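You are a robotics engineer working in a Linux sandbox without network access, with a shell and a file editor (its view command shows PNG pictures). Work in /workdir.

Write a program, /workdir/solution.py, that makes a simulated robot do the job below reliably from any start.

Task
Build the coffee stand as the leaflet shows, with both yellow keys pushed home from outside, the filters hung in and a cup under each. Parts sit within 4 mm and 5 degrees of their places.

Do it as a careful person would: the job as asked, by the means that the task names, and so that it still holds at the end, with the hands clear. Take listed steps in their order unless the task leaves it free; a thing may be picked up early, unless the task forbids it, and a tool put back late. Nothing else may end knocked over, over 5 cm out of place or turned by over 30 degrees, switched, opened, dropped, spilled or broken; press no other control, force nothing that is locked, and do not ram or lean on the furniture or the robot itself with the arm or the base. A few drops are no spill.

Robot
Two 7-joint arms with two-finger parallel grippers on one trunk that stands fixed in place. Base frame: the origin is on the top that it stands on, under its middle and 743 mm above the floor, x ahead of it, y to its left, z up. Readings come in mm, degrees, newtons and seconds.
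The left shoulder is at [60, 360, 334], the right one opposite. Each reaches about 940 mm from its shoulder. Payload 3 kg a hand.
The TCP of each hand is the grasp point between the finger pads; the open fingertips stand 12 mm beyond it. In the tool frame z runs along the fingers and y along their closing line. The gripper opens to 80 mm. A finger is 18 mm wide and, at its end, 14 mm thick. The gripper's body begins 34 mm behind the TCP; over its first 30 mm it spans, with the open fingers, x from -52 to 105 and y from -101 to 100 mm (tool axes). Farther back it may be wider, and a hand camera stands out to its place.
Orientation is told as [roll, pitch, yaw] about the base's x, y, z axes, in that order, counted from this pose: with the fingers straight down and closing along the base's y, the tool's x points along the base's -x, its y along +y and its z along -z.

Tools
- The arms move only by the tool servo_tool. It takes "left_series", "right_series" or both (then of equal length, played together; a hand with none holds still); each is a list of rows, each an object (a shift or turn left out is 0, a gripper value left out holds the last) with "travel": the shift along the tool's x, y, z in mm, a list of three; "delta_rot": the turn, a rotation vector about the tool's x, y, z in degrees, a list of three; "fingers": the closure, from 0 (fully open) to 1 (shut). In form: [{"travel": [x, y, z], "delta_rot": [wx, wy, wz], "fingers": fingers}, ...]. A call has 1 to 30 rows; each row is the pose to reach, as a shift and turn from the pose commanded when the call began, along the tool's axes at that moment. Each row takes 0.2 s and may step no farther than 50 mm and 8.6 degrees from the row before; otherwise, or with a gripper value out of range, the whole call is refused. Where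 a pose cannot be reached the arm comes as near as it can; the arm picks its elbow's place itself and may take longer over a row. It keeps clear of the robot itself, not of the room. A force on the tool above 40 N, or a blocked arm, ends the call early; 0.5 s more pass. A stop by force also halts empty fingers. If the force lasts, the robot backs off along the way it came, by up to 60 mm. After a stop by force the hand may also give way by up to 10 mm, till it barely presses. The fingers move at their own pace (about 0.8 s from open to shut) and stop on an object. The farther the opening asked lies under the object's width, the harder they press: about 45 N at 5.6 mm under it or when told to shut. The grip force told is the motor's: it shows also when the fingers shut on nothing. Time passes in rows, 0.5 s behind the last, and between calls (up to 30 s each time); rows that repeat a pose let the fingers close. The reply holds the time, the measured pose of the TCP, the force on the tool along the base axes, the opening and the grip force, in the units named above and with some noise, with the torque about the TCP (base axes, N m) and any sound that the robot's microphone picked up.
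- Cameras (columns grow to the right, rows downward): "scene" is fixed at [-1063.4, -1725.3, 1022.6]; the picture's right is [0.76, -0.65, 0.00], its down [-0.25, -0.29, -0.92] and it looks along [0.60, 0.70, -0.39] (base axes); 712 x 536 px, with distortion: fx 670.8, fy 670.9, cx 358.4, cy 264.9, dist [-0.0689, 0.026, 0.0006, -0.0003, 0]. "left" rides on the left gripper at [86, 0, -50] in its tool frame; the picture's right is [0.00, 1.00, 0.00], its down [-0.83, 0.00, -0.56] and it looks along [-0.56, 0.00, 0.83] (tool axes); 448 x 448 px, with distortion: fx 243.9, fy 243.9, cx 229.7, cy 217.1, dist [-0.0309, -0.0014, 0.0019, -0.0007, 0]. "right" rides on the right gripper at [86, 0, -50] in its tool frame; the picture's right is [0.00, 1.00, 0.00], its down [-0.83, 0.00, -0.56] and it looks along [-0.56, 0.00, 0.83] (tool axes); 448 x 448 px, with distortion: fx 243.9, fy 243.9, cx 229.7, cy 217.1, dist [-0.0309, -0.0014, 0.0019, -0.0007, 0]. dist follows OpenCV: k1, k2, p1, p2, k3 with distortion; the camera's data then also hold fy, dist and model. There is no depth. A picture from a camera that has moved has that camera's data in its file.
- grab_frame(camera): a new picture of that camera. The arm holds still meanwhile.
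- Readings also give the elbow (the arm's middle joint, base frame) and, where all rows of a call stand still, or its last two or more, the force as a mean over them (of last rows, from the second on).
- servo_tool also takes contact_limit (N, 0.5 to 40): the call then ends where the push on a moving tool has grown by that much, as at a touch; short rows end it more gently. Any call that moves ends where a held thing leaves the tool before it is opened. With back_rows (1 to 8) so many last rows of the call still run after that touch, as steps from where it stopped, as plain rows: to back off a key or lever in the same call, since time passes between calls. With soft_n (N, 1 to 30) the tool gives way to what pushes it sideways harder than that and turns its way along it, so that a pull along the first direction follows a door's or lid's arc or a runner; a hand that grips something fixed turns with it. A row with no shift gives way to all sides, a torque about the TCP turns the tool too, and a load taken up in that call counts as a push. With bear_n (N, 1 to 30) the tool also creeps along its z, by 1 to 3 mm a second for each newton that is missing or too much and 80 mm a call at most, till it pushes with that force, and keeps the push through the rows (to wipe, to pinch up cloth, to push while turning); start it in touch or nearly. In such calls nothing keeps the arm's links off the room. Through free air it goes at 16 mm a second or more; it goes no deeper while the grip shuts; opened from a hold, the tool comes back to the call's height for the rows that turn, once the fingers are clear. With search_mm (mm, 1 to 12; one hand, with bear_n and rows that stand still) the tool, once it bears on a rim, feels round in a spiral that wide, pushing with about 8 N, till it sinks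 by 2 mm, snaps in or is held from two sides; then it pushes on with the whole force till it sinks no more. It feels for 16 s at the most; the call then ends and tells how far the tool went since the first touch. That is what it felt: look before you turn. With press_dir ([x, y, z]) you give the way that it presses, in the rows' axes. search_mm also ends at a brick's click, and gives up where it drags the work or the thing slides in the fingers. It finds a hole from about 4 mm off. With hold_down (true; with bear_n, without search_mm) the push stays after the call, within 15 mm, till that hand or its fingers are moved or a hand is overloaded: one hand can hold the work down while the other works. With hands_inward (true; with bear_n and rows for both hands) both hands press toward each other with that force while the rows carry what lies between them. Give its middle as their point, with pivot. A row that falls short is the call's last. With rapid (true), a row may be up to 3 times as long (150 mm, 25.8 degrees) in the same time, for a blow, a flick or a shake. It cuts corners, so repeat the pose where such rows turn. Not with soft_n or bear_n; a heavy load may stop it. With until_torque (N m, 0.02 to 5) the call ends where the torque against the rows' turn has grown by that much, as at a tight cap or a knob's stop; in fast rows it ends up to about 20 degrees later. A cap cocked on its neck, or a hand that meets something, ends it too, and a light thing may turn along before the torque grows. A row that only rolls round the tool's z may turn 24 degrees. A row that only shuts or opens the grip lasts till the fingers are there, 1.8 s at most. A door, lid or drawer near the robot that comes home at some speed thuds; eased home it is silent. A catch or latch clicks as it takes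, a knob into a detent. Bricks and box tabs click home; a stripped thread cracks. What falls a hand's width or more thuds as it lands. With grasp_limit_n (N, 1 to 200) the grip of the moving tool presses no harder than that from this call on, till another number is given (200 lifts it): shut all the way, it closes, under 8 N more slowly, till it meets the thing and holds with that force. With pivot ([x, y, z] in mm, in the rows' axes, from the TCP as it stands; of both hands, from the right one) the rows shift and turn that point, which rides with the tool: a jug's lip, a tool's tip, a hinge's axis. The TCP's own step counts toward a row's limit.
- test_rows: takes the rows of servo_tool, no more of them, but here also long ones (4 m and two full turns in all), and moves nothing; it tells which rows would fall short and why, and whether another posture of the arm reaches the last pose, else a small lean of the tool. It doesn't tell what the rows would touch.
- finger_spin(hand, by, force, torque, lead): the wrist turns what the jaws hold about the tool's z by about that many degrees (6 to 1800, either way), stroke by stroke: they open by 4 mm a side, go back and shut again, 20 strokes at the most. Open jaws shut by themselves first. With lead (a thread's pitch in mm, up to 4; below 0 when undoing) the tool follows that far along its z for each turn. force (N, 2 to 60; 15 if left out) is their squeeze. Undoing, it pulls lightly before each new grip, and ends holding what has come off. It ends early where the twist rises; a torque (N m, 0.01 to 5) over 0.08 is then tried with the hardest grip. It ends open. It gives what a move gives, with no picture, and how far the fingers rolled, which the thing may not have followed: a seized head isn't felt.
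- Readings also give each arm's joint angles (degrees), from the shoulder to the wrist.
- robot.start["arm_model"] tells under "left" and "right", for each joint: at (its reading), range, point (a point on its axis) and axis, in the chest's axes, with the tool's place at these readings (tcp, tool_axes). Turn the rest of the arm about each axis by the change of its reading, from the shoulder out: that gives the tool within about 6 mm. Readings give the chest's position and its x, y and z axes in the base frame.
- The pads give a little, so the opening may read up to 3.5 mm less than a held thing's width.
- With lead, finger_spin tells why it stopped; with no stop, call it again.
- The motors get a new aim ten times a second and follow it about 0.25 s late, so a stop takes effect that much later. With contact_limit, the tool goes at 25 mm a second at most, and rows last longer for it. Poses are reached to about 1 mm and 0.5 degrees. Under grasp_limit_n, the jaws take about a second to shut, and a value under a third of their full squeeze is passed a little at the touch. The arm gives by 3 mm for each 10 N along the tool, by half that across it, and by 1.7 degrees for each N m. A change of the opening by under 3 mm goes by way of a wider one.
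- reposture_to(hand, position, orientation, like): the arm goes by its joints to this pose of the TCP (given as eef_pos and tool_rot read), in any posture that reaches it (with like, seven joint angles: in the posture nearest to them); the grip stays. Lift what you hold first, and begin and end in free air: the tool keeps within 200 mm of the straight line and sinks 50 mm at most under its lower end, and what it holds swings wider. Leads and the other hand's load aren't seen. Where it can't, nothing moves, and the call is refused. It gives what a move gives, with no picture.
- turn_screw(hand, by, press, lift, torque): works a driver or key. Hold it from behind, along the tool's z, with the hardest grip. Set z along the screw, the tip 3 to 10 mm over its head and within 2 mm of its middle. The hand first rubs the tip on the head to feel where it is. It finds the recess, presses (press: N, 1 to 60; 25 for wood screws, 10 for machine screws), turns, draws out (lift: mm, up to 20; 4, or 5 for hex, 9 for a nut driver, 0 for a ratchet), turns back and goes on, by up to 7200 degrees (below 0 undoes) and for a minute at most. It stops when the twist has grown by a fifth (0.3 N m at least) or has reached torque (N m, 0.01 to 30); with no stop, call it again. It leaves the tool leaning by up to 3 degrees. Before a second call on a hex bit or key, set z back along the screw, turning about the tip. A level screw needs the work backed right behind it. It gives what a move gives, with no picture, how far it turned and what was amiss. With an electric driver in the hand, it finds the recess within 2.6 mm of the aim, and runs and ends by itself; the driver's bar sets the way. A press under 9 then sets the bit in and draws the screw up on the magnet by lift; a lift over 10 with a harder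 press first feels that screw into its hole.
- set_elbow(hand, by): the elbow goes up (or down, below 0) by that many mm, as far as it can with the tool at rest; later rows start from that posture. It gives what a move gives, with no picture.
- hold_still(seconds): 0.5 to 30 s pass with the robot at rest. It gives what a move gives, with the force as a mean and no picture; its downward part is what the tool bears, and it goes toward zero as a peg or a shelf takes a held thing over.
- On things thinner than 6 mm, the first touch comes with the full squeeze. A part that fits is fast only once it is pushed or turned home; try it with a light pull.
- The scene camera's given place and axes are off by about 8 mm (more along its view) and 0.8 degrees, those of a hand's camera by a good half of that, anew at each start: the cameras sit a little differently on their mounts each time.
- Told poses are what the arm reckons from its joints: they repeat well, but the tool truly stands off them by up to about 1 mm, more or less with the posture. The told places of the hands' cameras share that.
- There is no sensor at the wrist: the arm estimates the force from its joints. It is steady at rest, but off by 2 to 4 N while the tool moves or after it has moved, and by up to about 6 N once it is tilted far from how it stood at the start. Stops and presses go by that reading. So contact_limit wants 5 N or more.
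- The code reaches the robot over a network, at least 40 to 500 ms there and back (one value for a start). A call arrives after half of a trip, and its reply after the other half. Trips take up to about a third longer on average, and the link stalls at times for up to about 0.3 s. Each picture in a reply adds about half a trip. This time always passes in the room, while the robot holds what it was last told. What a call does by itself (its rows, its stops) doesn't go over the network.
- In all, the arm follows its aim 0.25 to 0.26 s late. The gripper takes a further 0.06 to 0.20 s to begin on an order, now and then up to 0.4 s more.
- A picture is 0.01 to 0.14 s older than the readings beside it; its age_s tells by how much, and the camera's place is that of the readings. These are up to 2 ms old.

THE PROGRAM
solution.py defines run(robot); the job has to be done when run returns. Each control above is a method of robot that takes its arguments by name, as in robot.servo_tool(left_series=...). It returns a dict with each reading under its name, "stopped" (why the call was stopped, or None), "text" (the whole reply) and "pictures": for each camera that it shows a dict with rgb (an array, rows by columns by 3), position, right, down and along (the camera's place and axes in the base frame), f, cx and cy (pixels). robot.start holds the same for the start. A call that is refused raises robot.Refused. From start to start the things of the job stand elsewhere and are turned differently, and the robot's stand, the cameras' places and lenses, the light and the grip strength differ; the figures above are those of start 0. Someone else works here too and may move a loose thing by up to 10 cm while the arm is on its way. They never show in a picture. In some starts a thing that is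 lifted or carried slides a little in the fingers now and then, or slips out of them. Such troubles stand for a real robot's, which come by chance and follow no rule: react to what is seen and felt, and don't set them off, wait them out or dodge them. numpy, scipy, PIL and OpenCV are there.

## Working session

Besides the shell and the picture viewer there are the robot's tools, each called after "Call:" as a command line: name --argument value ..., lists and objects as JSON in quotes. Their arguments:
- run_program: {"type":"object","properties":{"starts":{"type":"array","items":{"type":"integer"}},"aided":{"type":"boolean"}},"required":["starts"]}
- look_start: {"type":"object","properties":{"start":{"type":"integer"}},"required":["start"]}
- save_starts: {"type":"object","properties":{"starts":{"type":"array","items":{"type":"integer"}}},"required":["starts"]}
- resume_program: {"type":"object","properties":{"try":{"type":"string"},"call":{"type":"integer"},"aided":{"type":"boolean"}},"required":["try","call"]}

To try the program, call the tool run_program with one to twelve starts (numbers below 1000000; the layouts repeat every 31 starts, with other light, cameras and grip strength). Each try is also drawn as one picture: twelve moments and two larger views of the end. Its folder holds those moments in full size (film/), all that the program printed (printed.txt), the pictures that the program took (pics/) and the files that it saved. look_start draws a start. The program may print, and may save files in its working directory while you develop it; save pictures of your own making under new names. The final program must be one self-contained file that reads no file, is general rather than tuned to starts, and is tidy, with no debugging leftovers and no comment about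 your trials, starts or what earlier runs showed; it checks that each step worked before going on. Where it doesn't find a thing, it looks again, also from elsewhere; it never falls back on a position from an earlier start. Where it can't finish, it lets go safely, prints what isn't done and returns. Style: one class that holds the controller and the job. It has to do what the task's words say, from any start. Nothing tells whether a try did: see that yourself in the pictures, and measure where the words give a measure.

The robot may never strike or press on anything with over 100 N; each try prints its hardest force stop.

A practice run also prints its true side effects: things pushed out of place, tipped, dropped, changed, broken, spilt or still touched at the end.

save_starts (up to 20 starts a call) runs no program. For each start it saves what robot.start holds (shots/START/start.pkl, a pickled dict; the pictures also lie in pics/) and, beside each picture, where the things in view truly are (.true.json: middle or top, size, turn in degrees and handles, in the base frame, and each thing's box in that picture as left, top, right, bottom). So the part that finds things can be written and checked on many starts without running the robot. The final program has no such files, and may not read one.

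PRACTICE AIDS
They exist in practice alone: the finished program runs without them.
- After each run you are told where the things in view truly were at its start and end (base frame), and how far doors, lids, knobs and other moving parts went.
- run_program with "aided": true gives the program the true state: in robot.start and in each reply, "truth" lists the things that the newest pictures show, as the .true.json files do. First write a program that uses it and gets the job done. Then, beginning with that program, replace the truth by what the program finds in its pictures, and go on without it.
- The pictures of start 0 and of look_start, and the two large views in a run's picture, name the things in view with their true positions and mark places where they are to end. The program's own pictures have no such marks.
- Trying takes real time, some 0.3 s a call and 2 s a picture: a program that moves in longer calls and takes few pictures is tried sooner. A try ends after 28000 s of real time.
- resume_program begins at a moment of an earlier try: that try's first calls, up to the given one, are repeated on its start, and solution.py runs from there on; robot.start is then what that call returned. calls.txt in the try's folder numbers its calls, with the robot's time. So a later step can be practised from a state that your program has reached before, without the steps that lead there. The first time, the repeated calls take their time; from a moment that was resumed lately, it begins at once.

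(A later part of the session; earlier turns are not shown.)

```bash
cd /workdir; cat src/20_class* src/30_fit* src/40_find*
```

```text
HANDS = ('left', 'right')
MOUNT = pose((86, 0, -50), Rotation.from_matrix(
    [[0, -0.8268, -0.5625], [1, 0, 0], [0, -0.5625, 0.8268]]).as_matrix())   # a hand's camera
FLAT = np.array([1.0, 1, 0, 0, 0, 1])               # how a thing on a level top is free to move
HELD = np.array([1, 0.04, 1, 0.03, 1, 0.03])        # and how one between the pads is
SLID = np.array([1, 0.04, 0.3, 0.005, 0.008, 0.005])    # or one that is too small to show its turn
GRIPPED = np.array([1, 0.3, 1, 1, 1, 0.3])          # or one that is held by a round bar
FIRM = np.array([0.03, 0.03, 0, 0, 0, 0.004])       # and the stand, whose place is well known
FREE = np.ones(6)
REST = np.radians([0, 0, 0, 120, 0, 60, -20])       # the posture that the arms are drawn to
PARKED = np.radians([-55, -28, 0, 128, 0, 80, -20])  # an arm that waits, turned outward
EASE = np.array([0.3, 0.6, 1.0, 0.3, 0.7, 0.5, 0.1])  # how strongly each joint is drawn to it
POSTURE_SEEDS = np.radians([[0, 0, 0, 120, 0, 60, 50], [0, 0, 0, 120, 0, 60, -140],
                            [-45, 20, 60, 120, -60, 70, -45], [45, 20, -60, 120, 60, 70, -45],
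                            [70, 45, -80, 150, 90, 60, -45], [-90, 65, 85, 150, -58, 90, -140],     # for places near by
                            [0, 0, 0, 150, -145, 10, 50], [0, 0, 0, 150, 145, 10, -140]])
HOVER = 90.0                                        # from this far the hand comes in to a grasp
LOWERING = [HOVER * UP, 25 * UP]                    # the way on which a thing is put on the table
AROUND = [(0, 0)] + [carry(turn('z', way), (far, 0, 0))[:2]     # the places at which an opening is felt for
                     for far, first in ((2.2, 0), (3.9, 30), (4.5, 0)) for way in range(first, 360, 60)]
ASIDE = dict(key=3, cup=3, filter=3, board=3.5, upright=4, rack=6)   # the cost of putting a thing aside
BRIEF, FAIR, THOROUGH = 25, 70, 400                 # how many grasps are weighed for a move
DETOUR = 3.0                                        # the cost of one more move
ASKEW = (180, 160, 200, 140, 220, 25, -25, 45, -45)    # turns at which a filter may hang for a while
STEPS = ('base', 'upright', 'cup', 'board', 'key', 'filter')        # the leaflet's order
TABLE = ((-50, 850), (-830, 560))                   # the spans of x and y in which things are sought
SURVEY = [('left', (330, 60, 450), 24, 0), ('left', (330, -30, 400), 15, 70),    # the camera's place, pitch and yaw
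          ('left', (330, 300, 450), 24, 0), ('left', (300, 220, 400), 0, -80),
          ('right', (330, -170, 450), 24, 0), ('right', (300, -250, 420), 10, -80),
          ('right', (330, -430, 450), 24, 0), ('right', (400, -430, 420), 0, 0),
          ('right', (300, -380, 400), 0, 80), ('right', (480, -620, 450), 34, 0),
          ('right', (330, -660, 450), 24, 0), ('right', (150, -660, 450), 28, -70)]


def looks(count, colour, least, top=0, rest=0, band=15, yaws=(0,), freedom=FLAT, mark=None, held=0.7):
    """How a kind of thing is found: by its colour at height `top`, lying with its origin at `rest`.

    At `least` that share of its edges has to show, and as a rule the share `held` shows in the hand.
    Its `mark` is the colour that tells it from others.
    """
    return Record(count=count, colour=colour, least=least, top=top, rest=rest, band=band, yaws=yaws,
                  freedom=freedom, mark=mark or colour, held=held)


LOOKS = dict(base=looks(1, 'wood', 0.4, 30, yaws=range(0, 180, 3)),
             board=looks(1, 'wood', 0.4, 14, yaws=range(0, 180, 3)),
             rack=looks(1, 'tan', 0.3, 100, yaws=range(0, 180, 4)),
             leaflet=looks(1, 'white', 0.4, 3, band=25, yaws=range(0, 180, 3)),
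             cup=looks(2, 'white', 0.45, 57, band=10),
             upright=looks(2, 'wood', 0.4, 14, rest=7, yaws=range(0, 180, 4), mark='paint', held=0.82),
             filter=looks(2, 'green', 0.55, freedom=FREE, held=0.5),
             key=looks(2, 'yellow', 0.55, held=0.65))
ALIKE = dict(cup=('cup', 'leaflet'), key=('key', 'upright'), upright=('upright',),
             board=('base', 'upright'))             # the things whose colour may be taken for a kind's own
LEVELS = (0, 14, SEAT_Z, BASE_TOP, 100, BOARD_TOP)  # the heights of the tops that a thing may lie on


def ways_to_lay(thing):
    """A cup or key that has fallen over is turned most of the way up, and does the rest by itself.

    One that is upside down gets there by way of its side. Where there is no room for that, it is only shifted.
    """
    ways, up = LYING[thing.kind], thing.pose[2, :3]
    if thing.kind not in ('cup', 'key') or up[2] > 0.7:
        return ways if thing.kind == 'filter' else ways[:1]
    aims = [pose(rotation=way.pose[:3, :3]) for way in (ways[:1] if up[2] > -0.5 else ways[1:-1])]
    turned = [lying(thing.kind, aim @ twist(np.r_[0, 0, 0, 0.35 * unit(np.cross(up, aim[2, :3]))]), aim) for aim in aims]
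    return turned + [lying(thing.kind, pose(rotation=max(ways, key=lambda way: way.pose[2, :3] @ up).pose[:3, :3]), cost=1)]


def merit(thing):
    """How much of the views a fitted thing explains: its matched edge points, less those that aren't.

    Upside down, which is rare, it counts less.
    """
    return (thing.match * (thing.seen + 15) - 0.35 * thing.seen) * (0.8 if thing.pose[2, 2] < -0.7 else 1)


def plain(thing):
    """Whether a fitted thing is beyond doubt."""
    return thing.match > LOOKS[thing.kind].least + 0.2


def toll(thing):
    """The cost of putting a thing aside; it grows each time."""
    return ASIDE[thing.kind] * (1 + thing.shifts)


Setback = RuntimeError      # a step went wrong, and has to be tried anew


class CoffeeStand:
    """The controller for both arms, and the job."""
    chatty = False  #DEV
    def note(self, *a): pass  #DEV
    def checkpoint(self): pass  #DEV

    def __init__(self, robot):
        self.robot = robot
        self.state = robot.start
        self.things = [part('trunk', np.eye(4)), part('beyond', np.eye(4))]
        self.mount = {hand: MOUNT for hand in HANDS}
        self.table_tint = {}
        self.arms = {hand: self.arm_model(hand) for hand in HANDS}
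        self.held = {hand: None for hand in HANDS}
        self.grip = {}                  # how far each hand was open when it took hold
        self.failures = []              # the grasps that went wrong
        self.sited = False
        self.top = np.zeros((0, 2))     # points well within the table's top
        self.site = None                # where the base is still to go
        self.rack_home = None           # where the rack is to go back to
        self.front = np.array([-1.0, -0.01, 0])
        self.chance = np.random.default_rng(0)

    # ------------------------------------------------------------------------- pictures

    def tool(self, hand):
        return pose(self.state[hand + '_eef_pos']) @ turn('xyz', *self.state[hand + '_tool_rot']) @ DOWN

    def make_view(self, hand, picture):
        rgb = np.ascontiguousarray(picture['rgb'])
        shade = cv2.cvtColor(rgb.astype(np.float32), cv2.COLOR_RGB2YCrCb) * np.float32([1, 2.5, 2.5])
        shade *= 100 / max(float(np.median(shade[:280, :, 0])), 30)
        return Record(hand=hand, tool=self.tool(hand), opening=self.state[hand + '_opening'], rgb=rgb,
                      shade=cv2.GaussianBlur(shade, (0, 0), 0.6), wobble=np.zeros(6), free=None, colours=None,
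                      focal=np.array([picture['f'], picture.get('fy', picture['f'])]),
                      centre=np.array([picture['cx'], picture['cy']]),
                      lens=np.array(picture.get('dist', np.zeros(5)), float))

    def camera(self, view):
        return view.tool @ self.mount[view.hand] @ twist(view.wobble)

    @staticmethod
    def pixels(view, local):
        """Where points, given in the camera's frame, show in the picture."""
        x, y = np.clip(local[:, :2] / np.maximum(local[:, 2:], 1), -2, 2).T
        k1, k2, p1, p2, k3 = view.lens
        square = x * x + y * y
        scale = 1 + square * (k1 + square * (k2 + square * k3))
        bent = np.c_[x * scale + 2 * p1 * x * y + p2 * (square + 2 * x * x),
                     y * scale + 2 * p2 * x * y + p1 * (square + 2 * y * y)]
        return np.where(local[:, 2:] > 1, bent * view.focal + view.centre, -1e4)

    def project(self, view, points):
        return self.pixels(view, carry(inverse(self.camera(view)), points))

    def rays(self, view, pixels):
        matrix = np.r_[np.c_[np.diag(view.focal), view.centre], [[0, 0, 1]]]
        flat = cv2.undistortPoints(np.array(pixels, float).reshape(-1, 1, 2), matrix, view.lens)[:, 0]
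        return unit(np.c_[flat, np.ones(len(flat))]) @ self.camera(view)[:3, :3].T

    @staticmethod
    def sample(image, pixels):
        """The picture's values at pixels of any array shape."""
        flat = pixels.reshape(-1, 2).astype(np.float32)
        grid = np.resize(flat, (len(flat) // 1024 + 1, 1024, 2))
        values = cv2.remap(image, grid, None, cv2.INTER_LINEAR)
        return values.reshape(-1, *image.shape[2:])[:len(flat)].reshape(*pixels.shape[:-1], *image.shape[2:])

    def in_picture(self, view, pixels):
        """Which pixels lie within the picture and clear of the gripper."""
        if view.free is None:
            view.free = np.zeros(view.rgb.shape[:2], np.uint8)
            view.free[4:-4, 4:-4] = 1
            body, _, _, _, *fingers = hand_solids(view.opening)
            pieces = [corners(box((-20, y, -50), (20, y + 30, -33))) for y in range(-105, 105, 30)]
            pieces += [np.r_[corners(a), corners(b)] for a, b in zip(fingers, fingers[1:])
                       if a.frame[1, 3] * b.frame[1, 3] > 0]
            for piece in pieces:
                spots = self.pixels(view, carry(inverse(self.mount[view.hand]), piece))
                hull = cv2.convexHull(spots.round().astype(np.int32))
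                cv2.fillConvexPoly(view.free, hull, 0)
                cv2.polylines(view.free, [hull], True, 0, 9)
        column, row = np.clip(pixels.round().astype(int), 0, np.array(view.free.shape[::-1]) - 1).T
        return view.free[row, column] > 0

    def in_sight(self, view, points, things):
        """Which points are neither out of the picture nor behind one of the things."""
        seen = self.in_picture(view, self.project(view, points))
        rays = self.camera(view)[:3, 3] - points[seen]
        steps = np.r_[1.5, 3, 5, 7, np.arange(10, 60, 4), np.arange(60, 330, 7)]
        within = steps < np.linalg.norm(rays, axis=1)[:, None] - 10
        probes = points[seen][:, None] + unit(rays)[:, None] * steps[:, None]
        hit = np.zeros(within.shape, bool)
        limit = np.broadcast_to(np.where(steps < 10, -0.4, np.where(steps < 60, 0.0, 1.5)), within.shape)
        hit[within] = distance_to(things, probes[within], 2.0) < limit[within]
        seen[seen] = ~hit.any(1)
        return seen

    # -------------------------------------------------------------- fitting shapes to edges

    def visible_edges(self, thing, view, others):
        """A thing's edge points and directions, in its own frame, a few pixels apart in a view."""
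        eye = carry(inverse(thing.pose), self.camera(view)[:3, 3])
        points, directions = outline(SHAPES[thing.kind], eye)
        spacing = 0.5 * view.focal[0] / np.linalg.norm(points - eye, axis=1)
        apart = 5 if thing.kind in ('base', 'board', 'rack', 'leaflet') else 3
        keep = np.diff(np.cumsum(spacing) // apart, prepend=0) > 0
        points, directions = points[keep], directions[keep]
        lengthwise = np.abs((unit(points - eye) * directions).sum(1)) > 0.93
        seen = self.in_sight(view, carry(thing.pose, points), [thing] + others) & ~lengthwise
        return points[seen], directions[seen]

    def edge_profiles(self, view, local, directions, reach):
        """The picture's slope across each modelled edge, and how a shift in space moves that edge."""
        spots = self.pixels(view, local)
        along = unit(self.pixels(view, local + 0.5 * directions) - spots)
        across = along[:, ::-1] * [1, -1]
        steps = np.arange(-reach - 1, reach + 1.01, 0.5)
        grid = (spots[:, None, None] + steps[:, None, None] * across[:, None, None]
                + np.array([-1.2, 0, 1.2])[:, None] * along[:, None, None])
        profile = self.sample(view.shade, grid).mean(2)
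        gradient = np.c_[across, -(across * local[:, :2]).sum(1) / local[:, 2]] * view.focal[0] / local[:, 2:]
        return np.linalg.norm(profile[:, 2:] - profile[:, :-2], axis=2), gradient

    def match_edges(self, view, local, directions, reach):
        """How far across each modelled edge the picture's edge lies, with weight and gradient."""
        slope, gradient = self.edge_profiles(view, local, directions, reach)
        before, middle, after = slope[:, :-2], slope[:, 1:-1], slope[:, 2:]
        steps = np.arange(-reach, reach + 0.01, 0.5)
        peaks = (middle >= after) & (middle > before)
        best = np.arange(len(local)), np.argmax(peaks * middle * np.exp(-0.5 * (steps / reach) ** 2), 1)
        bend = np.maximum(2 * middle[best] - before[best] - after[best], 1e-6)
        error = np.where(peaks[best], steps[best[1]] + 0.25 * (after[best] - before[best]) / bend, 0)
        return error, peaks[best] * ramp(middle[best], 2, 10), gradient

    def pivot(self, thing):
        """The frame in which a thing's freedom is told: the tool that holds it, else its middle."""
        holder = self.holder(thing)
        return self.tool(holder) if holder else pose(carry(thing.pose, SHAPES[thing.kind].points.mean(0)))

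    def holder(self, thing):
        return next((hand for hand in HANDS if self.held[hand] is thing), None)

    @staticmethod
    def leverage(pivot, camera, local, gradient):
        """How shifts and turns in the pivot's frame move edges that are given in a camera's frame."""
        between = inverse(pivot) @ camera
        push = gradient @ between[:3, :3].T
        return np.c_[push, np.cross(carry(between, local), push)]

    def snap(self, thing, views, freedom, spread):
        """Tries many small moves of a thing, some `spread` mm wide, and makes the one that fits best."""
        body, pivot, reach, profiles, rows = SHAPES[thing.kind], self.pivot(thing), 14, [], []
        for view in views:
            points, directions = self.visible_edges(thing, view, self.besides(thing))
            if len(points):
                camera = self.camera(view)
                seen_at = inverse(camera) @ thing.pose
                local = carry(seen_at, points)
                slope, gradient = self.edge_profiles(view, local, directions @ seen_at[:3, :3].T, reach)
                peaks = (slope[:, 1:-1] >= slope[:, 2:]) & (slope[:, 1:-1] > slope[:, :-2])
                profiles.append(peaks * ramp(slope[:, 1:-1], 2, 16))
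                rows.append(self.leverage(pivot, camera, local, gradient))
        if not rows:
            return
        profiles, rows = np.vstack(profiles).astype(np.float32), np.vstack(rows)
< truncated lines 258-437 >
...       while len(places) < 7 and score.max() > -1:
            ray, step = np.unravel_index(np.argmax(score), score.shape)
            place = points[ray * len(heights) + step]
            for reach in (12, 6, 4, 4):
                misses = (across @ (eyes - place)[..., None])[..., 0]
                weight = 1 / (1 + (np.linalg.norm(misses, axis=1) / reach) ** 4)
                place = place + np.linalg.solve(np.tensordot(weight, across, 1) + 0.01 * np.eye(3), weight @ misses)
            score[ray], score[np.linalg.norm(misses, axis=1) < 14] = -np.inf, -np.inf
            if all(np.linalg.norm(place - other) > 15 for other in places):
                places.append(place)
        return places

    def colour_rating(self, name, poses, inside, outside, views):
        """How well each pose puts some points on a colour and others off it."""
        poses = np.array(poses)
        points = np.r_[inside, outside] @ poses[:, :3, :3].transpose(0, 2, 1) + poses[:, None, :3, 3]
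        share = self.colour_at(name, points.reshape(-1, 3), views, 0)[0].reshape(len(poses), -1)
        return share[:, :len(inside)].mean(1) - share[:, len(inside):].mean(1)

    def edge_rating(self, kind, poses, views):
        """How well each pose puts a shape's edges near edges in the views."""
        ratings = np.zeros(len(poses))
        for view, (i, placed) in itertools.product(views, enumerate(poses)):
            seen_at = inverse(self.camera(view)) @ placed
            points, directions = (each[::8] for each in outline(SHAPES[kind], inverse(seen_at)[:3, 3]))
            local = carry(seen_at, points)
            seen = self.in_picture(view, self.pixels(view, local))
            if seen.any():
                error, strength, _ = self.match_edges(view, local[seen], directions[seen] @ seen_at[:3, :3].T, 3)
                ratings[i] += (strength * np.exp(-(error / 2) ** 2) - 0.25).sum()
        return ratings

    def clue(self, kind, view):
        """Two pictures: where a view shows a kind's colour, and which of its pixels can tell."""
        telling = self.in_picture(view, lattice(*map(np.arange, view.rgb.shape[:2]))[:, ::-1]).reshape(view.rgb.shape[:2])
        telling = telling.astype(np.uint8)
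        for thing in (t for t in self.things if t.kind in ALIKE[kind]):
            local = carry(inverse(self.camera(view)), points_of(thing))
            if (local[:, 2] > 20).any():
                hull = cv2.convexHull(self.pixels(view, local[local[:, 2] > 20]).round().astype(np.int32))
                cv2.fillConvexPoly(telling, hull, 0)
        colour = self.colour(view, LOOKS[kind].mark)
        return cv2.GaussianBlur(np.dstack([colour * telling, telling]).astype(np.float32), (0, 0), 1.5)

    def stray_guesses(self, kind, views, area):
        """Yields, place by place, the likely poses of a thing that may have fallen anyhow."""
        body, clues, chance = SHAPES[kind], [self.clue(kind, view) for view in views], np.random.default_rng(0)
        size, middle = np.linalg.norm(body.high - body.low), (body.low + body.high) / 2
        inside, outside = colour_probes(kind)

        def share(points, chosen):
            total = sum(self.sample(clues[i], self.project(views[i], points.reshape(-1, 3))) for i in chosen)
            return (total[:, 0] / (total[:, 1] + 0.7)).reshape(points.shape[:-1])

        def rate(poses, chosen):
            points = self.spread(poses @ pose(-middle), np.r_[inside, outside])[..., :3]
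            shares = share(points, chosen)
            return (shares[:, :len(inside)].mean(1) - shares[:, len(inside):].mean(1)
                    - 0.3 * ramp(points[:, :len(inside), 2].min(1), -1, -15))

        def varied(poses, spread, lean):
            steps = chance.normal(0, 1, (len(poses), 6)) * spread * np.r_[1, 1, 1, np.array([lean, lean, 1]) * 3 / size]
            poses = poses.copy()
            poses[:, :3, 3] += steps[:, :3]
            poses[:, :3, :3] = Rotation.from_rotvec(steps[:, 3:]).as_matrix() @ poses[:, :3, :3]
            return poses

        cells = lattice(*[np.arange(low, high, 8) for low, high in area], np.r_[6:110:8, 206:250:8])
        support = share(cells, range(len(views))) - 0.15 * ramp(cells[:, 2], 30, 200)
        cells, support = cells[support > 0.3], support[support > 0.3]
        fellows = distance_to([t for t in self.things if t.kind in (*ALIKE[kind], 'trunk')], cells, 9)
        borne = (fellows > 8) & ((cells[:, 2] < 60) | (distance_to(self.found(), cells, size) < size / 3))
        cells, support = cells[borne], support[borne]
        for _ in range(4):
            if not len(cells):
                return
            place = cells[np.argmax(support)]
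            around = np.linalg.norm(cells - place, axis=1) < size / 2
            near = self.best_views(place, views)
            chosen, lean = [i for i, view in enumerate(views) if any(view is v for v in near)], float(size > 200)
            seeds = chance.choice(cells[around], 3000, p=support[around] ** 4 / (support[around] ** 4).sum())
            cells, support = cells[~around], support[~around]
            spins = Rotation.from_rotvec(np.outer(chance.uniform(0, 7, 3000), UP)).as_matrix()
            spins = spins @ chance.choice([way.pose[:3, :3] for way in LYING[kind]], 3000)
            spins[:int(1500 * lean)] = Rotation.random(3000, chance).as_matrix()[:int(1500 * lean)]
            poses = np.tile(np.eye(4), (3000, 1, 1))
            poses[:, :3, :3], poses[:, :3, 3] = spins, seeds + (spins @ (middle - chance.choice(inside, 3000))[..., None])[..., 0]
            poses = poses[np.argsort(-rate(poses, chosen))[:80]]
            for spread in (10, 7, 5, 3, 2, 1):
                brood = np.concatenate([poses[None], varied(np.tile(poses, (20, 1, 1)), spread * size ** 0.5 / 10, lean).reshape(20, -1, 4, 4)])
                ratings = rate(brood.reshape(-1, 4, 4), chosen).reshape(21, -1)
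                poses, ratings = brood[ratings.argmax(0), np.arange(len(poses))], ratings.max(0)
            poses = [p @ pose(-middle) for p in poses[ratings > max(0.75 * ratings.max(), 0.1)]]
            yield near, self.best_guesses(kind, poses, near, 6)

    def best_guesses(self, kind, poses, views, count):
        """Those of the poses whose edges fit the views best, and that differ from each other."""
        guesses = []
        for i in np.argsort(-self.edge_rating(kind, poses, views)):
            if len(guesses) < count and all(np.any(np.greater(gap(poses[i], other), (20, 15))) for other in guesses):
                guesses.append(poses[i])
        return guesses

    def filter_guesses(self, place, views):
        """Poses of a filter whose grip is at a green spot."""
        inside, outside = lattice(np.arange(-21, 22, 7), [-4.5, 4.5], [-4.5, 4.5]), lattice([-33, 33], [0], [0])
        poses = [pose(place) @ turn('yz', rise, yaw) for rise in range(-80, 81, 16) for yaw in range(0, 180, 12)]
        chance = np.random.default_rng(0)
        for spread in (6, 4, 2, 1, 0):
            ratings = self.colour_rating('green', poses, inside, outside, views)
            grip = poses[np.argmax(ratings)]
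            poses = [grip] + [grip @ twist(step) for step in chance.normal(0, spread, (150, 6)) * [1.5, .6, .6, 0, .04, .04]]
        if ratings.max() < 0.3:
            return []
        poses = [grip @ turn('xz', roll, end) @ shift(-np.mean(GRIP_X), 0, -GRIP_Z)
                 for end in (0, 180) for roll in range(0, 360, 10)]
        poses = [p for p in poses if carry(p, np.r_[ring(0, 40, 3), [(0, 0, -85)]])[:, 2].min() > -18
                 and (p[2, 2] > -0.5 or p[2, 3] < 60)]
        return self.best_guesses('filter', poses, views, 3)

    def best_views(self, point, views, count=5):
        """The views that show a point from nearest and steepest."""
        seeing = [v for v in views if self.in_picture(v, self.project(v, point[None]))[0]]
        offsets = [self.camera(v)[:3, 3] - point for v in seeing]
        return [seeing[i] for i in np.argsort([o @ o / max(o[2], 1) for o in offsets])[:count]]

    def guesses(self, kind, views, area):
        """Yields, for each place where such a thing may lie as usual, the views of it and its likely poses."""
        if kind == 'filter':
            for place in self.spots('green', views, area):
                near = self.best_views(place, views)
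                yield near, self.filter_guesses(place, near)
        for guess in self.flat_guesses(kind, views, area) if LOOKS[kind].top else ():
            near, poses = self.best_views(self.middle(part(kind, guess)), views), [guess]
            if kind == 'upright':
                poses.append(guess @ shift(228) @ turn('z', 180))
            elif kind == 'leaflet':
                poses.append(guess @ shift(200) @ turn('z', 180))
            elif kind == 'cup':
                cup = part(kind, guess)
                self.snap(cup, near, FLAT * (np.arange(6) < 3), 8)
                poses = self.handle_guesses(cup, near)
            yield near, poses

    def handle_guesses(self, cup, views):
        return self.best_guesses('cup', [cup.pose @ turn('z', yaw) for yaw in range(0, 360, 8)], views, 2)

    def twins(self, thing, views):
        """Other poses in which a fallen thing would fill nearly the same room."""
        if thing.kind == 'cup':
            flipped = part('cup', thing.pose @ shift(z=58) @ turn('x', 180))
            return self.handle_guesses(thing, views) + self.handle_guesses(flipped, views)
        return [thing.pose @ shift(210) @ turn('z', 180)] if thing.kind == 'upright' else []

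    @staticmethod
    def middle(thing):
        body = SHAPES[thing.kind]
        return carry(thing.pose, (body.low + body.high) / 2)

    def overlaps(self, thing, others, share=0.2):
        """Whether a thing would stand inside one of the others, or is one of them seen again."""
        edges = carry(thing.pose, SHAPES[thing.kind].points[::6])
        edges += 2 * unit(self.middle(thing) - edges) - [0, 0, 1]
        return ((distance_to(others, edges, 5) < -0.5).mean() > share or edges[:, 2].min() < -15
                or any(np.linalg.norm(self.middle(t) - self.middle(thing)) < 18
                       for t in others if t.kind == thing.kind))

    def flattened(self, thing):
        """The nearest pose in which a thing lies flat on the table or on another thing."""
        way = max(LYING[thing.kind], key=lambda way: way.pose[2, :3] @ thing.pose[2, :3])
        spin = Rotation.align_vectors(UP, thing.pose[:3, :3] @ way.pose[2, :3])[0].as_matrix()
        placed = pose(self.middle(thing), spin) @ pose(-self.middle(thing)) @ thing.pose
        under = np.r_[self.middle(thing)[None], (points_of(thing)[::9] + self.middle(thing)) / 2] * [1, 1, 0]
        levels = [level for level in LEVELS
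                  if not level or distance_to(self.besides(thing), under + (level - 1) * UP, 1).min() < 0]
        placed[2, 3] = min(way.pose[2, 3] + np.array(levels), key=lambda z: abs(z - placed[2, 3]))
        return placed

    def locate(self, thing, views, spread=8):
        """Fits a thing to the views. One that can fall is taken to lie flat unless it clearly leans."""
        if thing.kind not in ALIKE:
            return self.refit(thing, views, LOOKS[thing.kind].freedom, spread)
        if thing.kind in ('upright', 'board') and thing.pose[2, 2] < 0:     # both its faces are alike
            thing.pose = thing.pose @ shift(z=14 * (thing.kind == 'board')) @ turn('x', 180)
        flat, leaning = part(thing.kind, self.flattened(thing)), part(thing.kind, thing.pose)
        known, self.things = self.things, self.besides(thing)
        self.refit(flat, views, FLAT, spread)
        if flat.match < 0.7:
            self.refit(leaning, views, FREE, spread)
            again = part(thing.kind, self.flattened(leaning))
            self.refit(again, views, FLAT, spread / 2)
            flat = max(flat, again, key=merit)
        best = leaning if leaning.match > flat.match + 0.12 and merit(leaning) > merit(flat) else flat
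        self.things, thing.pose, thing.match, thing.seen = known, best.pose, best.match, best.seen

    def credible(self, thing, views):
        """Whether a fitted thing matches the views, has its colour, and rests on something."""
        if thing.kind not in ALIKE or thing.match < LOOKS[thing.kind].least:
            return thing.match >= LOOKS[thing.kind].least
        points = points_of(thing)
        air = min(points[:, 2].min(), distance_to(self.besides(thing), points, 9).min())
        return air < 7 and self.has_colour(thing, views)

    def has_colour(self, thing, views):
        points = carry(thing.pose, colour_probes(thing.kind)[0])
        return self.colour_at(LOOKS[thing.kind].mark, points, views, 0)[0].mean() > 0.2

    def detect(self, kind, views, wanted, area=TABLE, fallen=False):
        """Up to so many things of a kind that the views show and that aren't known yet, best first."""
        found, guesses = [], itertools.islice(self.guesses(kind, views, area), 4 if fallen else None)
        if kind in ALIKE and (fallen or kind == 'key'):
            guesses = itertools.chain(guesses, self.stray_guesses(kind, views, area))
        for near, poses in guesses:
            tries = [part(kind, p) for p in poses]
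            tries = [t for t in tries if not self.overlaps(t, self.things + [f for f in found if plain(f)], 0.5)]
            for thing in tries:
                self.locate(thing, near)
            best = max(tries, key=merit, default=None)
            for twin in self.twins(best, near) if fallen and best and best.match > 0.25 else ():
                tries.append(part(kind, twin))
                self.locate(tries[-1], near)
            if self.chatty: print('   ', kind, [(self.middle(t).round(), t.pose[2, :3].round(1), round(heading(t.pose)), round(float(t.match), 2), int(t.seen)) for t in tries])  #DEV
            tries = [t for t in tries if self.credible(t, near) and not self.overlaps(t, self.things)]
            ranked, found = sorted(found + sorted(tries, key=merit)[-1:], key=lambda t: -(merit(t) if fallen else t.match)), []
            for thing in ranked:
                found += [] if self.overlaps(thing, found) else [thing]
            if sum(map(plain, found)) >= wanted:
                break
        return found[:wanted]

    def found(self):
        return [thing for thing in self.things if thing.kind in LOOKS]

    def missing(self, kind):
        return LOOKS[kind].count - sum(thing.kind == kind for thing in self.things)

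    def calibrate(self, views):
        """Fits the cameras' mounts to the finger pads and to the largest things."""
        for hand in HANDS:
            own = [view for view in views if view.hand == hand]
            self.find_pads(hand, own)
            self.learn_table(hand, own)
        for kind in ('base', 'board', 'rack'):
            self.things += self.detect(kind, views, 1)
        self.fit(self.found(), views, reaches=(6, 4, 3, 2, 2, 2), calibrate=True)
```

```bash
cd /workdir; sed -n 140,226p src/30_fit.py; sed -n 1,100p src/40_find.py
```

```text
                rows.append(self.leverage(pivot, camera, local, gradient))
        if not rows:
            return
        profiles, rows = np.vstack(profiles).astype(np.float32), np.vstack(rows)
        scale = freedom * np.repeat([1, 1 / np.linalg.norm(body.points.std(0))], 3)
        chance, best = np.random.default_rng(0), np.zeros((1, 6))
        for share, blur in ((0.6, 2.5), (0.35, 2), (0.2, 1.5), (0.1, 1.5), (0.05, 1.5)):
            smooth = cv2.GaussianBlur(profiles, (13, 1), blur)
            smooth[:, [0, -1]] = 0
            steps = np.r_[best, best[chance.integers(len(best), size=600)]
                          + chance.normal(0, share * spread, (600, 6)) * scale]
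            columns = np.clip(2 * (steps @ rows.T + reach) + 0.5, 0, 4 * reach).astype(int)
            best = steps[np.argsort(-smooth[np.arange(len(rows)), columns].sum(1))[:8]]
        thing.pose = pivot @ twist(best[0]) @ inverse(pivot) @ thing.pose

    def refit(self, thing, views, freedom, spread=8):
        """Finds a thing's exact pose from a rough one."""
        self.snap(thing, views, freedom, spread)
        self.snap(thing, views, freedom, spread / 2)
        self.fit([thing], views, freedom, (2, 2, 2))

    def besides(self, *things):
        return [other for other in self.things if all(other is not thing for thing in things)]

    def fit(self, things, views, freedom=FLAT, reaches=(6, 4, 3, 2, 2), joined=False, calibrate=False):
        """Moves the things till their edges lie on those in the views, and rates the result.

        `freedom` tells, from 0 to 1, how free each shift and turn is; `joined` things move as one.
        With `calibrate`, the cameras' mounts are fitted too, with the finger pads as marks on the tool.
        """
        count = len(things)
        total = 6 * (count + 2 + len(views))
        stiffness = np.r_[np.tile(np.repeat([0.02, 5.0], 3) / (freedom + 1e-6) ** 2, count),
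                          np.tile([0.01] * 3 + [1e4] * 3 if calibrate else [1e12] * 6, 2),
                          np.tile([3.0] * 3 + [4e5] * 3 if len(views) > 1 else [1e12] * 6, len(views))]
        slots = [0] * count if joined else list(range(count))
        pivots, gone = [self.pivot(things[slot]) for slot in slots], np.zeros(total)
        for stage, reach in enumerate(reaches):
            if stage % 3 == 0:
                edges = {(i, k): self.visible_edges(thing, view, self.besides(thing))
                         for i, view in enumerate(views) for k, thing in enumerate(things)}
            normal, pull, tally = np.diag(stiffness), -stiffness * gone, np.zeros((count, 2))
            for i, view in enumerate(views):
                camera = self.camera(view)
                mount_at = 6 * (count + HANDS.index(view.hand)) + np.arange(6)
                targets = [(k, inverse(camera) @ thing.pose, *edges[i, k]) for k, thing in enumerate(things)]
                if calibrate:
                    targets.append((None, inverse(self.mount[view.hand]), *pad_edges(view.opening)[:2]))
                for k, seen_at, points, directions in targets:
                    if not len(points):
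                        continue
                    local = carry(seen_at, points)
                    error, strength, gradient = self.match_edges(view, local, directions @ seen_at[:3, :3].T, reach)
                    weight = strength / (1 + (error / (0.15 + reach / 4)) ** 2)
                    rows, at = -np.c_[gradient, np.cross(local, gradient)], mount_at
                    if k is not None:
                        rows = np.c_[rows, rows, self.leverage(pivots[k], camera, local, gradient)]
                        at = np.r_[at, 6 * (count + 2 + i) + np.arange(6), 6 * slots[k] + np.arange(6)]
                        tally[k] += (strength * (np.abs(error) < np.maximum(1, 220 / local[:, 2]))).sum(), len(error)
                    normal[np.ix_(at, at)] += rows.T @ (rows * weight[:, None])
                    pull[at] += rows.T @ (weight * error)
            steps = np.linalg.solve(normal, pull).reshape(-1, 6)
            gone += steps.ravel()
            for thing, pivot, step, (matched, seen) in zip(things, pivots, steps[slots], tally):
                thing.pose = pivot @ twist(step) @ inverse(pivot) @ thing.pose
                thing.match, thing.seen = matched / (seen + 15), seen
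            for hand, step in zip(HANDS, steps[count:]):
                self.mount[hand] = self.mount[hand] @ twist(step * calibrate)
            for view, step in zip(views, steps[count + 2:]):
                view.wobble = view.wobble + step
        for view in views:
            view.wobble = np.zeros(6)

    def find_pads(self, hand, views):
        """Sets a camera's place on its hand from where the finger pads show."""
        dark = np.log(np.median([cv2.GaussianBlur(v.rgb.max(2), (0, 0), 1) for v in views], axis=0) + 5)
        points, _, away = pad_edges(views[0].opening)
        outside, inside = (carry(inverse(MOUNT), points + s * away) for s in (1.2, -1.2))
        offset = np.zeros(3)
        for spread, step in (((16, 16, 26), 2.0), ((2, 2, 4), 0.5)):
            grid = np.array(list(itertools.product(*[np.arange(-s, s + 0.1, step) for s in spread]))) + offset
            off, on = (self.sample(dark.astype(np.float32), self.pixels(
                views[0], (side - grid[:, None]).reshape(-1, 3))).reshape(len(grid), -1)
                for side in (outside, inside))
            offset = grid[np.argmax(np.clip(off - on, -0.5, 0.5).mean(1))]
        self.mount[hand] = MOUNT @ pose(offset)


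    # ------------------------------------------------------------------ finding the things

    @staticmethod
    def tint(view):
        """Each pixel's redness, blueness and brightness, as logarithms."""
        logs = np.log(cv2.GaussianBlur(view.rgb.astype(np.float32), (0, 0), 1) + 4)
        return np.dstack([logs[..., 0] - logs[..., 1], logs[..., 2] - logs[..., 1], logs[..., 1]])

    def learn_table(self, hand, views):
        """Notes how the table looks to a camera, which tells the camera's colour cast."""
        top = lattice(np.arange(130, 560, 10), np.arange(-650, 400, 10), [0])
        spots = [self.project(view, top) for view in views]
        self.table_tint[hand] = np.median(np.vstack(
            [self.sample(self.tint(v), s[self.in_picture(v, s)]) for v, s in zip(views, spots)]), axis=0)

    def colour(self, view, name):
        """How much each pixel has the named colour, from 0 to 1."""
        if view.colours is None:
            red, blue, light = np.moveaxis(self.tint(view) - self.table_tint[view.hand], 2, 0)
            glare = ramp(view.rgb[..., :2].min(2).astype(np.float32), 215, 245)
            yellow = ramp(-blue + 0.25 * glare, 0.35, 0.5) * ramp(red + 0.15 * glare, -0.1, -0.02)
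            wood = ramp(red + 0.6 * blue, 0.06, 0.16)
            view.colours = dict(
                wood=wood, paint=ramp(red, 0.36, 0.54), yellow=yellow * ramp(light, -0.6, -0.3) * (1 - wood),
                tan=ramp(red - blue, 0.14, 0.26) * (1 - wood) * (1 - yellow),
                white=ramp(blue - red, 0.06, 0.14) * ramp(light, -0.8, -0.4) * ramp(red, -0.3, -0.2),
                green=ramp(-red, 0.18, 0.3) * ramp(-blue, -0.15, -0.05),
                plain=ramp(-np.hypot(red, blue), -0.18, -0.12))
        return view.colours[name]

    def colour_at(self, name, points, views, steepness=4):
        """That colour's share at points of the room, over the views, and how well they are seen."""
        total, weight = np.zeros(len(points)), np.zeros(len(points))
        for view in views:
            spots = self.project(view, points)
            seen = np.flatnonzero(self.in_picture(view, spots))
            steep = unit(self.camera(view)[:3, 3] - points[seen])[:, 2] ** steepness + 0.02
            total[seen] += steep * self.sample(self.colour(view, name), spots[seen])
            weight[seen] += steep
        return total / np.maximum(weight, 1e-6), weight

    def flat_guesses(self, kind, views, area, level=0.0):
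        """Poses in an area at which a level thing's outline best matches its colour from above."""
        looks, body, cell = LOOKS[kind], SHAPES[kind], 3.0
        middle = (body.low + body.high) / 2 * [1, 1, 0]
        radius = int(np.linalg.norm(body.high[:2] - middle[:2]) / cell) + 7
        xs, ys = (np.arange(low - radius * cell, high + radius * cell, cell) for low, high in area)
        share, _ = self.colour_at(looks.colour, lattice(xs, ys, [level + looks.top]), views)
        chart = share.reshape(len(xs), len(ys)).astype(np.float32)
        if looks.colour == 'white':     # the robot is white too
            chart[xs < 135] = 0
        steps = np.arange(-radius, radius + 1) * cell
        depth = shape_distance(body, lattice(steps, steps, [looks.top - 1 - looks.rest]) + middle)
        inside, outside = (depth < 0) & (depth > -looks.band), (depth > 3) & (depth < 3 + looks.band)
        pattern = (inside / inside.sum() - outside / outside.sum()).reshape(len(steps), -1).astype(np.float32)
        scores = np.array([cv2.matchTemplate(chart, cv2.warpAffine(
            pattern, cv2.getRotationMatrix2D((radius, radius), float(yaw), 1), pattern.shape), cv2.TM_CCORR)
            for yaw in looks.yaws])
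        best, apart = scores.max(0), max(10, int(min(body.high[:2] - middle[:2]) / cell))
        for _ in range(12):
            i, j = np.unravel_index(np.argmax(best), best.shape)
            if best[i, j] < 0.12:
                break
            yield (shift(xs[i + radius], ys[j + radius], level + looks.rest)
                   @ turn('z', looks.yaws[np.argmax(scores[:, i, j])]) @ pose(-middle))
            best[max(i - apart, 0):i + apart + 1, max(j - apart, 0):j + apart + 1] = 0

    def spots(self, name, views, area):
        """Places over an area at which several views show a small patch of the named colour."""
        patches, rays = [], []
        for view in views:
            mask = (self.colour(view, name) > 0.5).astype(np.uint8)
            _, labels, stats, centres = cv2.connectedComponentsWithStats(mask)
            small = (stats[:, 4] >= 12) & (stats[:, 4] < 5000) & self.in_picture(view, np.nan_to_num(centres))
            for i in np.flatnonzero(small):
                left, top, width, height, size = stats[i]
                small[i] = mask[max(top - 12, 0):top + height + 12, max(left - 12, 0):left + width + 12].sum() < 2 * size
            patch = small[labels].astype(np.float32)
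            patches.append(0.6 * cv2.GaussianBlur(patch, (0, 0), 1.5) + 0.8 * cv2.GaussianBlur(patch, (0, 0), 5))
            if small.any():
                rays += [(self.camera(view)[:3, 3], ray) for ray in self.rays(view, centres[small]) if ray[2] < -0.3]
        if not rays:
            return []
        heights = np.arange(2, 250, 2.0)
        points = np.vstack([eye + np.outer((heights - eye[2]) / ray[2], ray) for eye, ray in rays])
        support, doubt = np.zeros(len(points)), np.zeros(len(points))
        for view, patch in zip(views, patches):
            pixels = self.project(view, points)
            seen, value = self.in_picture(view, pixels), self.sample(patch, pixels)
            support, doubt = support + seen * value, doubt + seen * (1 - value)
        within = np.all([(points[:, i] > low) & (points[:, i] < high) for i, (low, high) in enumerate(area)], axis=0)
        score = np.where(within & (support > 1.25), support - 0.25 * doubt, -np.inf).reshape(len(rays), -1)
        eyes, ways = np.array(rays).transpose(1, 0, 2)
        across = np.eye(3) - ways[:, :, None] * ways[:, None]
        places = []
        while len(places) < 7 and score.max() > -1:
            ray, step = np.unravel_index(np.argmax(score), score.shape)
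            place = points[ray * len(heights) + step]
            for reach in (12, 6, 4, 4):
```

```bash
cd /workdir; cat src/50_arm.py; cat src/70_move.py
```

```text
    # ------------------------------------------------------------- the arms' reach and room

    def arm_model(self, hand):
        model = self.state['arm_model'][hand]
        chest = pose(self.state['chest position'], np.transpose(self.state['chest axes']))
        axes = unit(np.array(model['axis']) @ chest[:3, :3].T)
        tool = chest @ pose(model['tcp'], Rotation.from_matrix(np.transpose(model['tool_axes'])).as_matrix())
        limits = np.radians(model['range']).T
        limits[1, 3] -= np.radians(5)       # folded farther, the arm is too near to itself
        return Record(at=np.radians(model['at']), limits=limits, tool=tool, axes=axes,
                      points=carry(chest, model['point']), cross=np.cross(np.eye(3), axes[:, None]), dead_ends=[])

    def joints(self, hand):
        return np.radians(self.state[hand + '_joint angles'])

    def forward(self, hand, angles):
        """For each row of joint angles: the tool's pose, and each joint's place and axis."""
        arm, angles = self.arms[hand], np.atleast_2d(angles)
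        spin, origin, points, axes = np.tile(np.eye(3), (len(angles), 1, 1)), 0, [], []
        for change, point, axis, cross in zip((angles - arm.at).T[..., None, None], arm.points, arm.axes, arm.cross):
            points.append(spin @ point + origin)
            axes.append(spin @ axis)
            spin = spin @ (np.eye(3) + np.sin(change) * cross + (1 - np.cos(change)) * (cross @ cross))
            origin = points[-1] - spin @ point
        tools = np.tile(np.eye(4), (len(angles), 1, 1))
        tools[:, :3, :3], tools[:, :3, 3] = spin @ arm.tool[:3, :3], spin @ arm.tool[:3, 3] + origin
        return tools, np.stack(points, 1), np.stack(axes, 1)

    def solve(self, hand, targets, angles, pull=0.15, rounds=45):
        """Joint angles for the targets, sought from the given ones, and which targets they reach."""
        low, high = self.arms[hand].limits + np.radians([[4], [-4]])
        for remaining in range(rounds, 0, -1):
            tools, points, axes = self.forward(hand, angles)
            spin = Rotation.from_matrix(targets[:, :3, :3] @ tools[:, :3, :3].transpose(0, 2, 1)).as_rotvec()
            error = np.c_[(targets - tools)[:, :3, 3] / 300, spin][..., None]
            columns = np.concatenate([np.cross(axes, tools[:, None, :3, 3] - points) / 300, axes], 2)
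            rows = columns.transpose(0, 2, 1)
            away = np.maximum(low + 0.4 - angles, 0) - np.maximum(angles - high + 0.4, 0)
            drift = (pull * (remaining > 6) * ((REST - angles) * EASE + 4 * away))[..., None]
            step = (drift + columns @ np.linalg.solve(rows @ columns + 1e-3 * np.eye(6), error - rows @ drift))[..., 0]
            angles = np.clip(angles + step / np.maximum(np.abs(step).max(1, keepdims=True) / 0.4, 1), low, high)
        return angles, np.linalg.norm(error, axis=(1, 2)) < 0.002

    def strain(self, hand, angles):
        """How awkward postures are: far from rest, near the joints' ends, stretched out, or not reached before."""
        low, high = self.arms[hand].limits
        room = np.minimum(angles - low, high - angles)
        return ((EASE * (angles - REST) ** 2).sum(-1) / 4 + 2 * (ramp(room, 0.4, 0) ** 2).sum(-1)
                + 3 * ramp(angles[..., 3], 0.95, 0.45)
                + sum(6 * ramp(np.abs(angles - end)[..., :6].max(-1), 0.7, 0.35) for end in self.arms[hand].dead_ends))

    def postures(self, hand, targets):
        """For each target a few ways to reach it, the easiest first, and how awkward each is."""
        targets, shoulder = np.array(targets), self.arms[hand].points[0]
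        angles = np.tile(POSTURE_SEEDS, (len(targets), 1, 1))
        x, y, _ = (targets[:, :3, 3] - 150 * targets[:, :3, 2] - shoulder).T
        angles[..., 0] += self.arms[hand].axes[0, 2] * np.arctan2(y, x)[:, None]
        tried = np.hypot(x, y)[:, None] < np.where(POSTURE_SEEDS[:, 3] > REST[3], 340, 960)
        costs = np.full(tried.shape, np.inf)
        if tried.any():
            angles[tried], reached = self.solve(hand, targets[tried.nonzero()[0]], angles[tried])
            costs[tried] = np.where(reached, self.strain(hand, angles[tried]), np.inf)
        order = np.argsort(costs, axis=1)
        return np.take_along_axis(angles, order[..., None], 1), np.take_along_axis(costs, order, 1)

    def arm_balls(self, hand, angles):
        """For each posture: the tool's pose, and balls (x, y, z, radius) that cover the arm."""
        tools, points, axes = self.forward(hand, angles)
        shoulder, upper, elbow, wrist = (points[:, i] for i in (1, 2, 3, 4))
        lower = elbow + (wrist - elbow) - axes[:, 4] * ((wrist - elbow) * axes[:, 4]).sum(1, keepdims=True)
        balls = [(shoulder + s * 60 * axes[:, 1], 68) for s in SIDES]
        balls += [(shoulder + t * (upper - shoulder), 64) for t in (0.3, 0.5, 0.7, 0.9)]
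        balls += [(elbow + s * 50 * axes[:, 3], 66) for s in SIDES]
        balls += [(lower + t * (wrist - lower), 60) for t in (0.1, 0.3, 0.45)]
        inward = axes[:, 5] * (-1 if hand == 'left' else 1)     # the forearm passes on this side of the wrist
        balls += [(lower + t * (wrist - lower) + 75 * inward, 42) for t in (0.55, 0.7, 0.85)]
        balls += [(wrist + d * inward, 57) for d in (-20, 30, 78)]
        return tools, np.stack([np.c_[centre, np.full(len(centre), radius)] for centre, radius in balls], 1)

    def whole_arm(self, hand, angles):
        """Balls that cover an arm with its hand in one posture."""
        tools, balls = self.arm_balls(hand, angles)
        cover = np.array([(0, -65, -65, 60), (0, 0, -65, 60), (0, 65, -65, 60), (90, 0, -70, 35), (0, 0, -10, 55),
                          (-25, 25, -140, 65), (0, 0, -200, 55), (0, 0, -255, 50)])
        return np.r_[balls[0], np.c_[carry(tools[0], cover[:, :3]), cover[:, 3]]]

    @staticmethod
    def room(balls, things, reach=40, floor=0):
        """For each row of balls, the least gap between them and the things or the table."""
        points, radii = balls[..., :3].reshape(-1, 3), balls[..., 3].ravel()
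        gaps = np.minimum(distance_to(things, points, radii + reach), points[:, 2] - floor) - radii
        return gaps.reshape(len(balls), -1).min(1)

    @staticmethod
    def spread(poses, balls):
        """The balls of a body, once for each of its poses."""
        poses = np.array(poses)
        points = balls[:, :3] @ poses[:, :3, :3].transpose(0, 2, 1) + poses[:, None, :3, 3]
        radii = balls[:, 3] if balls.shape[1] > 3 else np.zeros(len(balls))
        return np.concatenate([points, np.broadcast_to(radii[:, None], (*points.shape[:2], 1))], 2)

    def arm_room(self, hand, angles, things, other=None):
        """For each posture, the least gap between the arm and the things, the robot or the table."""
        tools, balls = self.arm_balls(hand, angles)
        partner = HANDS[hand == 'left']
        other = self.whole_arm(partner, self.joints(partner) if other is None else other)
        outer = np.concatenate([balls[:, 8:], self.spread(tools, hand_balls(80)[::12])], 1)

        def gaps(first, second):
            apart = np.linalg.norm(first[:, :, None, :3] - second[:, None, :, :3], axis=3)
            return (apart - first[:, :, None, 3] - second[:, None, :, 3]).min((1, 2))
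        return np.min([self.room(balls[:, 6:], things), gaps(np.concatenate([balls, outer], 1), other[None]) - 40,
                       gaps(outer[:, 6:], balls[:, :5]) - 5, self.room(outer, self.all('trunk'), 60, -100) - 22], axis=0)

    def path_room(self, hand, start, end, opening):
        """The room along a turn of the joints, evenly, from one posture to another."""
        angles = np.linspace(start, end, int(np.abs(end - start).max() / 0.035) + 2)
        tools, held = self.forward(hand, angles)[0], self.held[hand]
        things = self.besides(held)
        rooms = [self.arm_room(hand, angles, things), self.room(self.spread(tools, hand_balls(opening)), things)]
        if held:
            load = self.spread(tools @ held.in_hand, load_points(held.kind))
            upper = self.arm_balls(hand, angles)[1][:, :8]
            apart = np.linalg.norm(load[:, ::7, None, :3] - upper[:, None, :, :3], axis=3) - upper[:, None, :, 3]
            rooms += [self.room(load, things), apart.min((1, 2))]
        return np.min(rooms, axis=0), tools[:, :3, 3]

    def route(self, hand, start, goal, opening, margin, roundabout=False):
        """Postures that lead from one to another with a margin of room, or None."""
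        ends = [self.path_room(hand, q, q, opening) for q in (start, goal)]
        low, high = self.arms[hand].limits + [[0.12], [-0.12]]

        def clear(first, second):
            rooms, places = self.path_room(hand, first, second, opening)
            needs = [room[0] - 2 + 0.12 * np.linalg.norm(places - place[0], axis=1) for room, place in ends]
            return (rooms >= np.minimum(np.min(needs, axis=0), margin)).all() and places[:, 2].max() < 750

        def sprout(angles, attempt):
            if attempt < 8 or self.chance.random() < 0.4:
                offset = (0, 0, (70, 140, 220, 320)[attempt // 2]) if attempt < 8 else self.chance.normal((0, 0, 90), 80)
                target = moved(self.forward(hand, angles)[0][0], offset)
                return self.solve(hand, target[None], angles[None], pull=0.05, rounds=12)[0][0]
            aloft = start + self.chance.random(7) * (goal - start) + self.chance.normal(0, 0.35, 7)
            aloft[[1, 3]] = self.chance.normal((-0.2, 1.7), 0.3)
            return angles + self.chance.uniform(0.2, 1) * (aloft - angles)

        def shortened(way):
            farthest = next(i for i in range(len(way) - 1, 0, -1) if i == 1 or clear(way[0], way[i]))
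            return [way[farthest]] + (shortened(way[farthest:]) if farthest < len(way) - 1 else [])

        if not roundabout and clear(start, goal):
            return [goal]
        trees = ([[start]], [[goal]])
        for attempt in range(8 * roundabout, 300):
            growing, facing = trees[attempt % 2], trees[1 - attempt % 2]
            branch = growing[0 if attempt < 8 else self.chance.integers(len(growing))]
            tip = np.clip(sprout(branch[-1], attempt), low, high)
            if clear(branch[-1], tip):
                growing.append(branch + [tip])
                for other in sorted(facing, key=lambda way: np.linalg.norm((way[-1] - tip)[:6]))[:3]:
                    if clear(tip, other[-1]):
                        way = (growing[-1] + other[::-1])[::1 if attempt % 2 == 0 else -1]
                        return way[1:] if roundabout else shortened(way)
        return None

    # ------------------------------------------------------------------- moving the arms

    def act(self, control, **arguments):
        """Calls a control and notes the readings; tells why the call was stopped, or None."""
        self.state = getattr(self.robot, control)(**arguments)
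        stopped = self.state['stopped'] or ('it leant on something' if 'leant on' in self.state['text'] else None)
        if stopped and 'left the tool' in stopped:
            self.state = self.robot.hold_still(seconds=1)
            self.ncall += 1  #DEV
        for hand, thing in self.held.items():
            if thing:
                thing.pose = self.tool(hand) @ thing.in_hand
                if self.opening(hand) < self.grip[hand] / 2:
                    self.lose(hand)
        return stopped

    def lose(self, hand):
        """Notes that the held thing has fallen, and that it may have hit others."""
        thing, self.held[hand] = self.held[hand], None
        thing.pose = moved(thing.pose, -max(points_of(thing)[:, 2].min(), 0) * UP)
        for other in self.found():
            other.sure &= bool(distance_to([other], points_of(thing)[::4], 60).min() > 50 or other.kind == 'leaflet')
        thing.match = 0.0
        self.set_fingers(hand, self.grip[hand])
        raise Setback(f'the {thing.kind} slipped out of the fingers')

    def opening(self, hand):
        return self.state[hand + '_opening']

    def force(self, hand):
        return np.array(self.state[hand + '_contact_force'])

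    def slide(self, hand, target, speed=120, **options):
        """Moves the tool straight to a pose; tells why it was stopped on the way, or None."""
        start = self.tool(hand)
        distance, angle = gap(start, target)
        count = int(min(max(5 * distance / speed, angle / 5), 29)) + 1
        steps = [inverse(start) @ blend(start, target, (i + 1) / count) for i in range(count)]
        rows = [dict(travel=step[:3, 3].tolist(),
                     delta_rot=Rotation.from_matrix(step[:3, :3]).as_rotvec(degrees=True).tolist()) for step in steps]
        return self.act('servo_tool', **{hand + '_series': rows}, **options)

    def feel(self, hand, target, limit=7):
        """Moves the tool slowly toward a pose till it touches something; tells how far short it stays."""
        self.slide(hand, target, 25, contact_limit=limit)
        return gap(self.tool(hand), target)[0]

    def glide(self, hand, target, speed=120):
        """Moves the tool straight to a pose through free air, and makes sure that it gets there."""
        stopped = self.slide(hand, target, speed)
        if stopped or np.any(np.greater(gap(self.tool(hand), target), (5, 3))):
            raise Setback(f'the {hand} arm fell short of its aim')

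    def set_fingers(self, hand, opening):
        """Opens or shuts the fingers; tells why they were stopped, or None."""
        if abs(opening - self.opening(hand)) <= 1:
            return None
        return self.act('servo_tool', **{hand + '_series': [dict(fingers=1 - opening / 80)]})

    def swing(self, hand, goal):
        """Turns the joints evenly to a posture, in pieces that keep close to that way; tells whether it got there."""
        start = self.joints(hand)
        for angles in np.linspace(start, goal, int(np.abs(goal - start).max() / 1.0) + 2)[1:]:
            tool = self.forward(hand, angles)[0][0]
            angles_told = Rotation.from_matrix((tool @ DOWN)[:3, :3]).as_euler('xyz', degrees=True)
            try:
                stopped = self.act('reposture_to', hand=hand, position=tool[:3, 3].tolist(),
                                   orientation=angles_told.tolist(), like=np.degrees(angles).tolist())
            except self.robot.Refused:
                return False
            if stopped and 'left the tool' not in stopped:
                self.rise(hand)
                return False
        return gap(self.tool(hand), tool)[0] < 15

    def rise(self, hand):
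        """Draws the tool back or up a little, whichever leaves it more room."""
        tools = [self.tool(hand) @ shift(z=-40), moved(self.tool(hand), 40 * UP)]
        self.feel(hand, tools[np.argmax(self.hand_room(tools, self.opening(hand), self.besides(self.held[hand])))], 15)

    def travel(self, hand, goal):
        """Brings an arm to a posture through free air; where it is stopped, it tries by another way."""
        if np.abs(self.joints(hand) - goal).max() < (0.1 if goal is PARKED else 0.02):
            return
        for attempt in range(4):
            way = next(filter(None, (self.route(hand, self.joints(hand), goal, self.opening(hand), margin, attempt > 0)
                                     for margin in (25, 14, 7))), None)
            if way and all(self.swing(hand, angles) for angles in way):
                return
            self.note('!! no way' if way is None else '!! stopped', hand, np.degrees(self.joints(hand)), np.degrees(goal))  #DEV
            if way is None and attempt:
                break
            if way is None:
                self.rise(hand)
        self.arms[hand].dead_ends += [] if goal is PARKED else [goal]
        raise Setback(f'no free way for the {hand} arm')

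    def go(self, hand, goal, opening=None):
        """Brings an arm to a posture, after the other one has got out of its way."""
        self.travel(HANDS[hand == 'left'], PARKED)
        if opening:
            self.set_fingers(hand, opening)
        self.travel(hand, goal)

    def look(self, hand):
        return self.make_view(hand, self.robot.grab_frame(camera=hand)['pictures'][hand])
```

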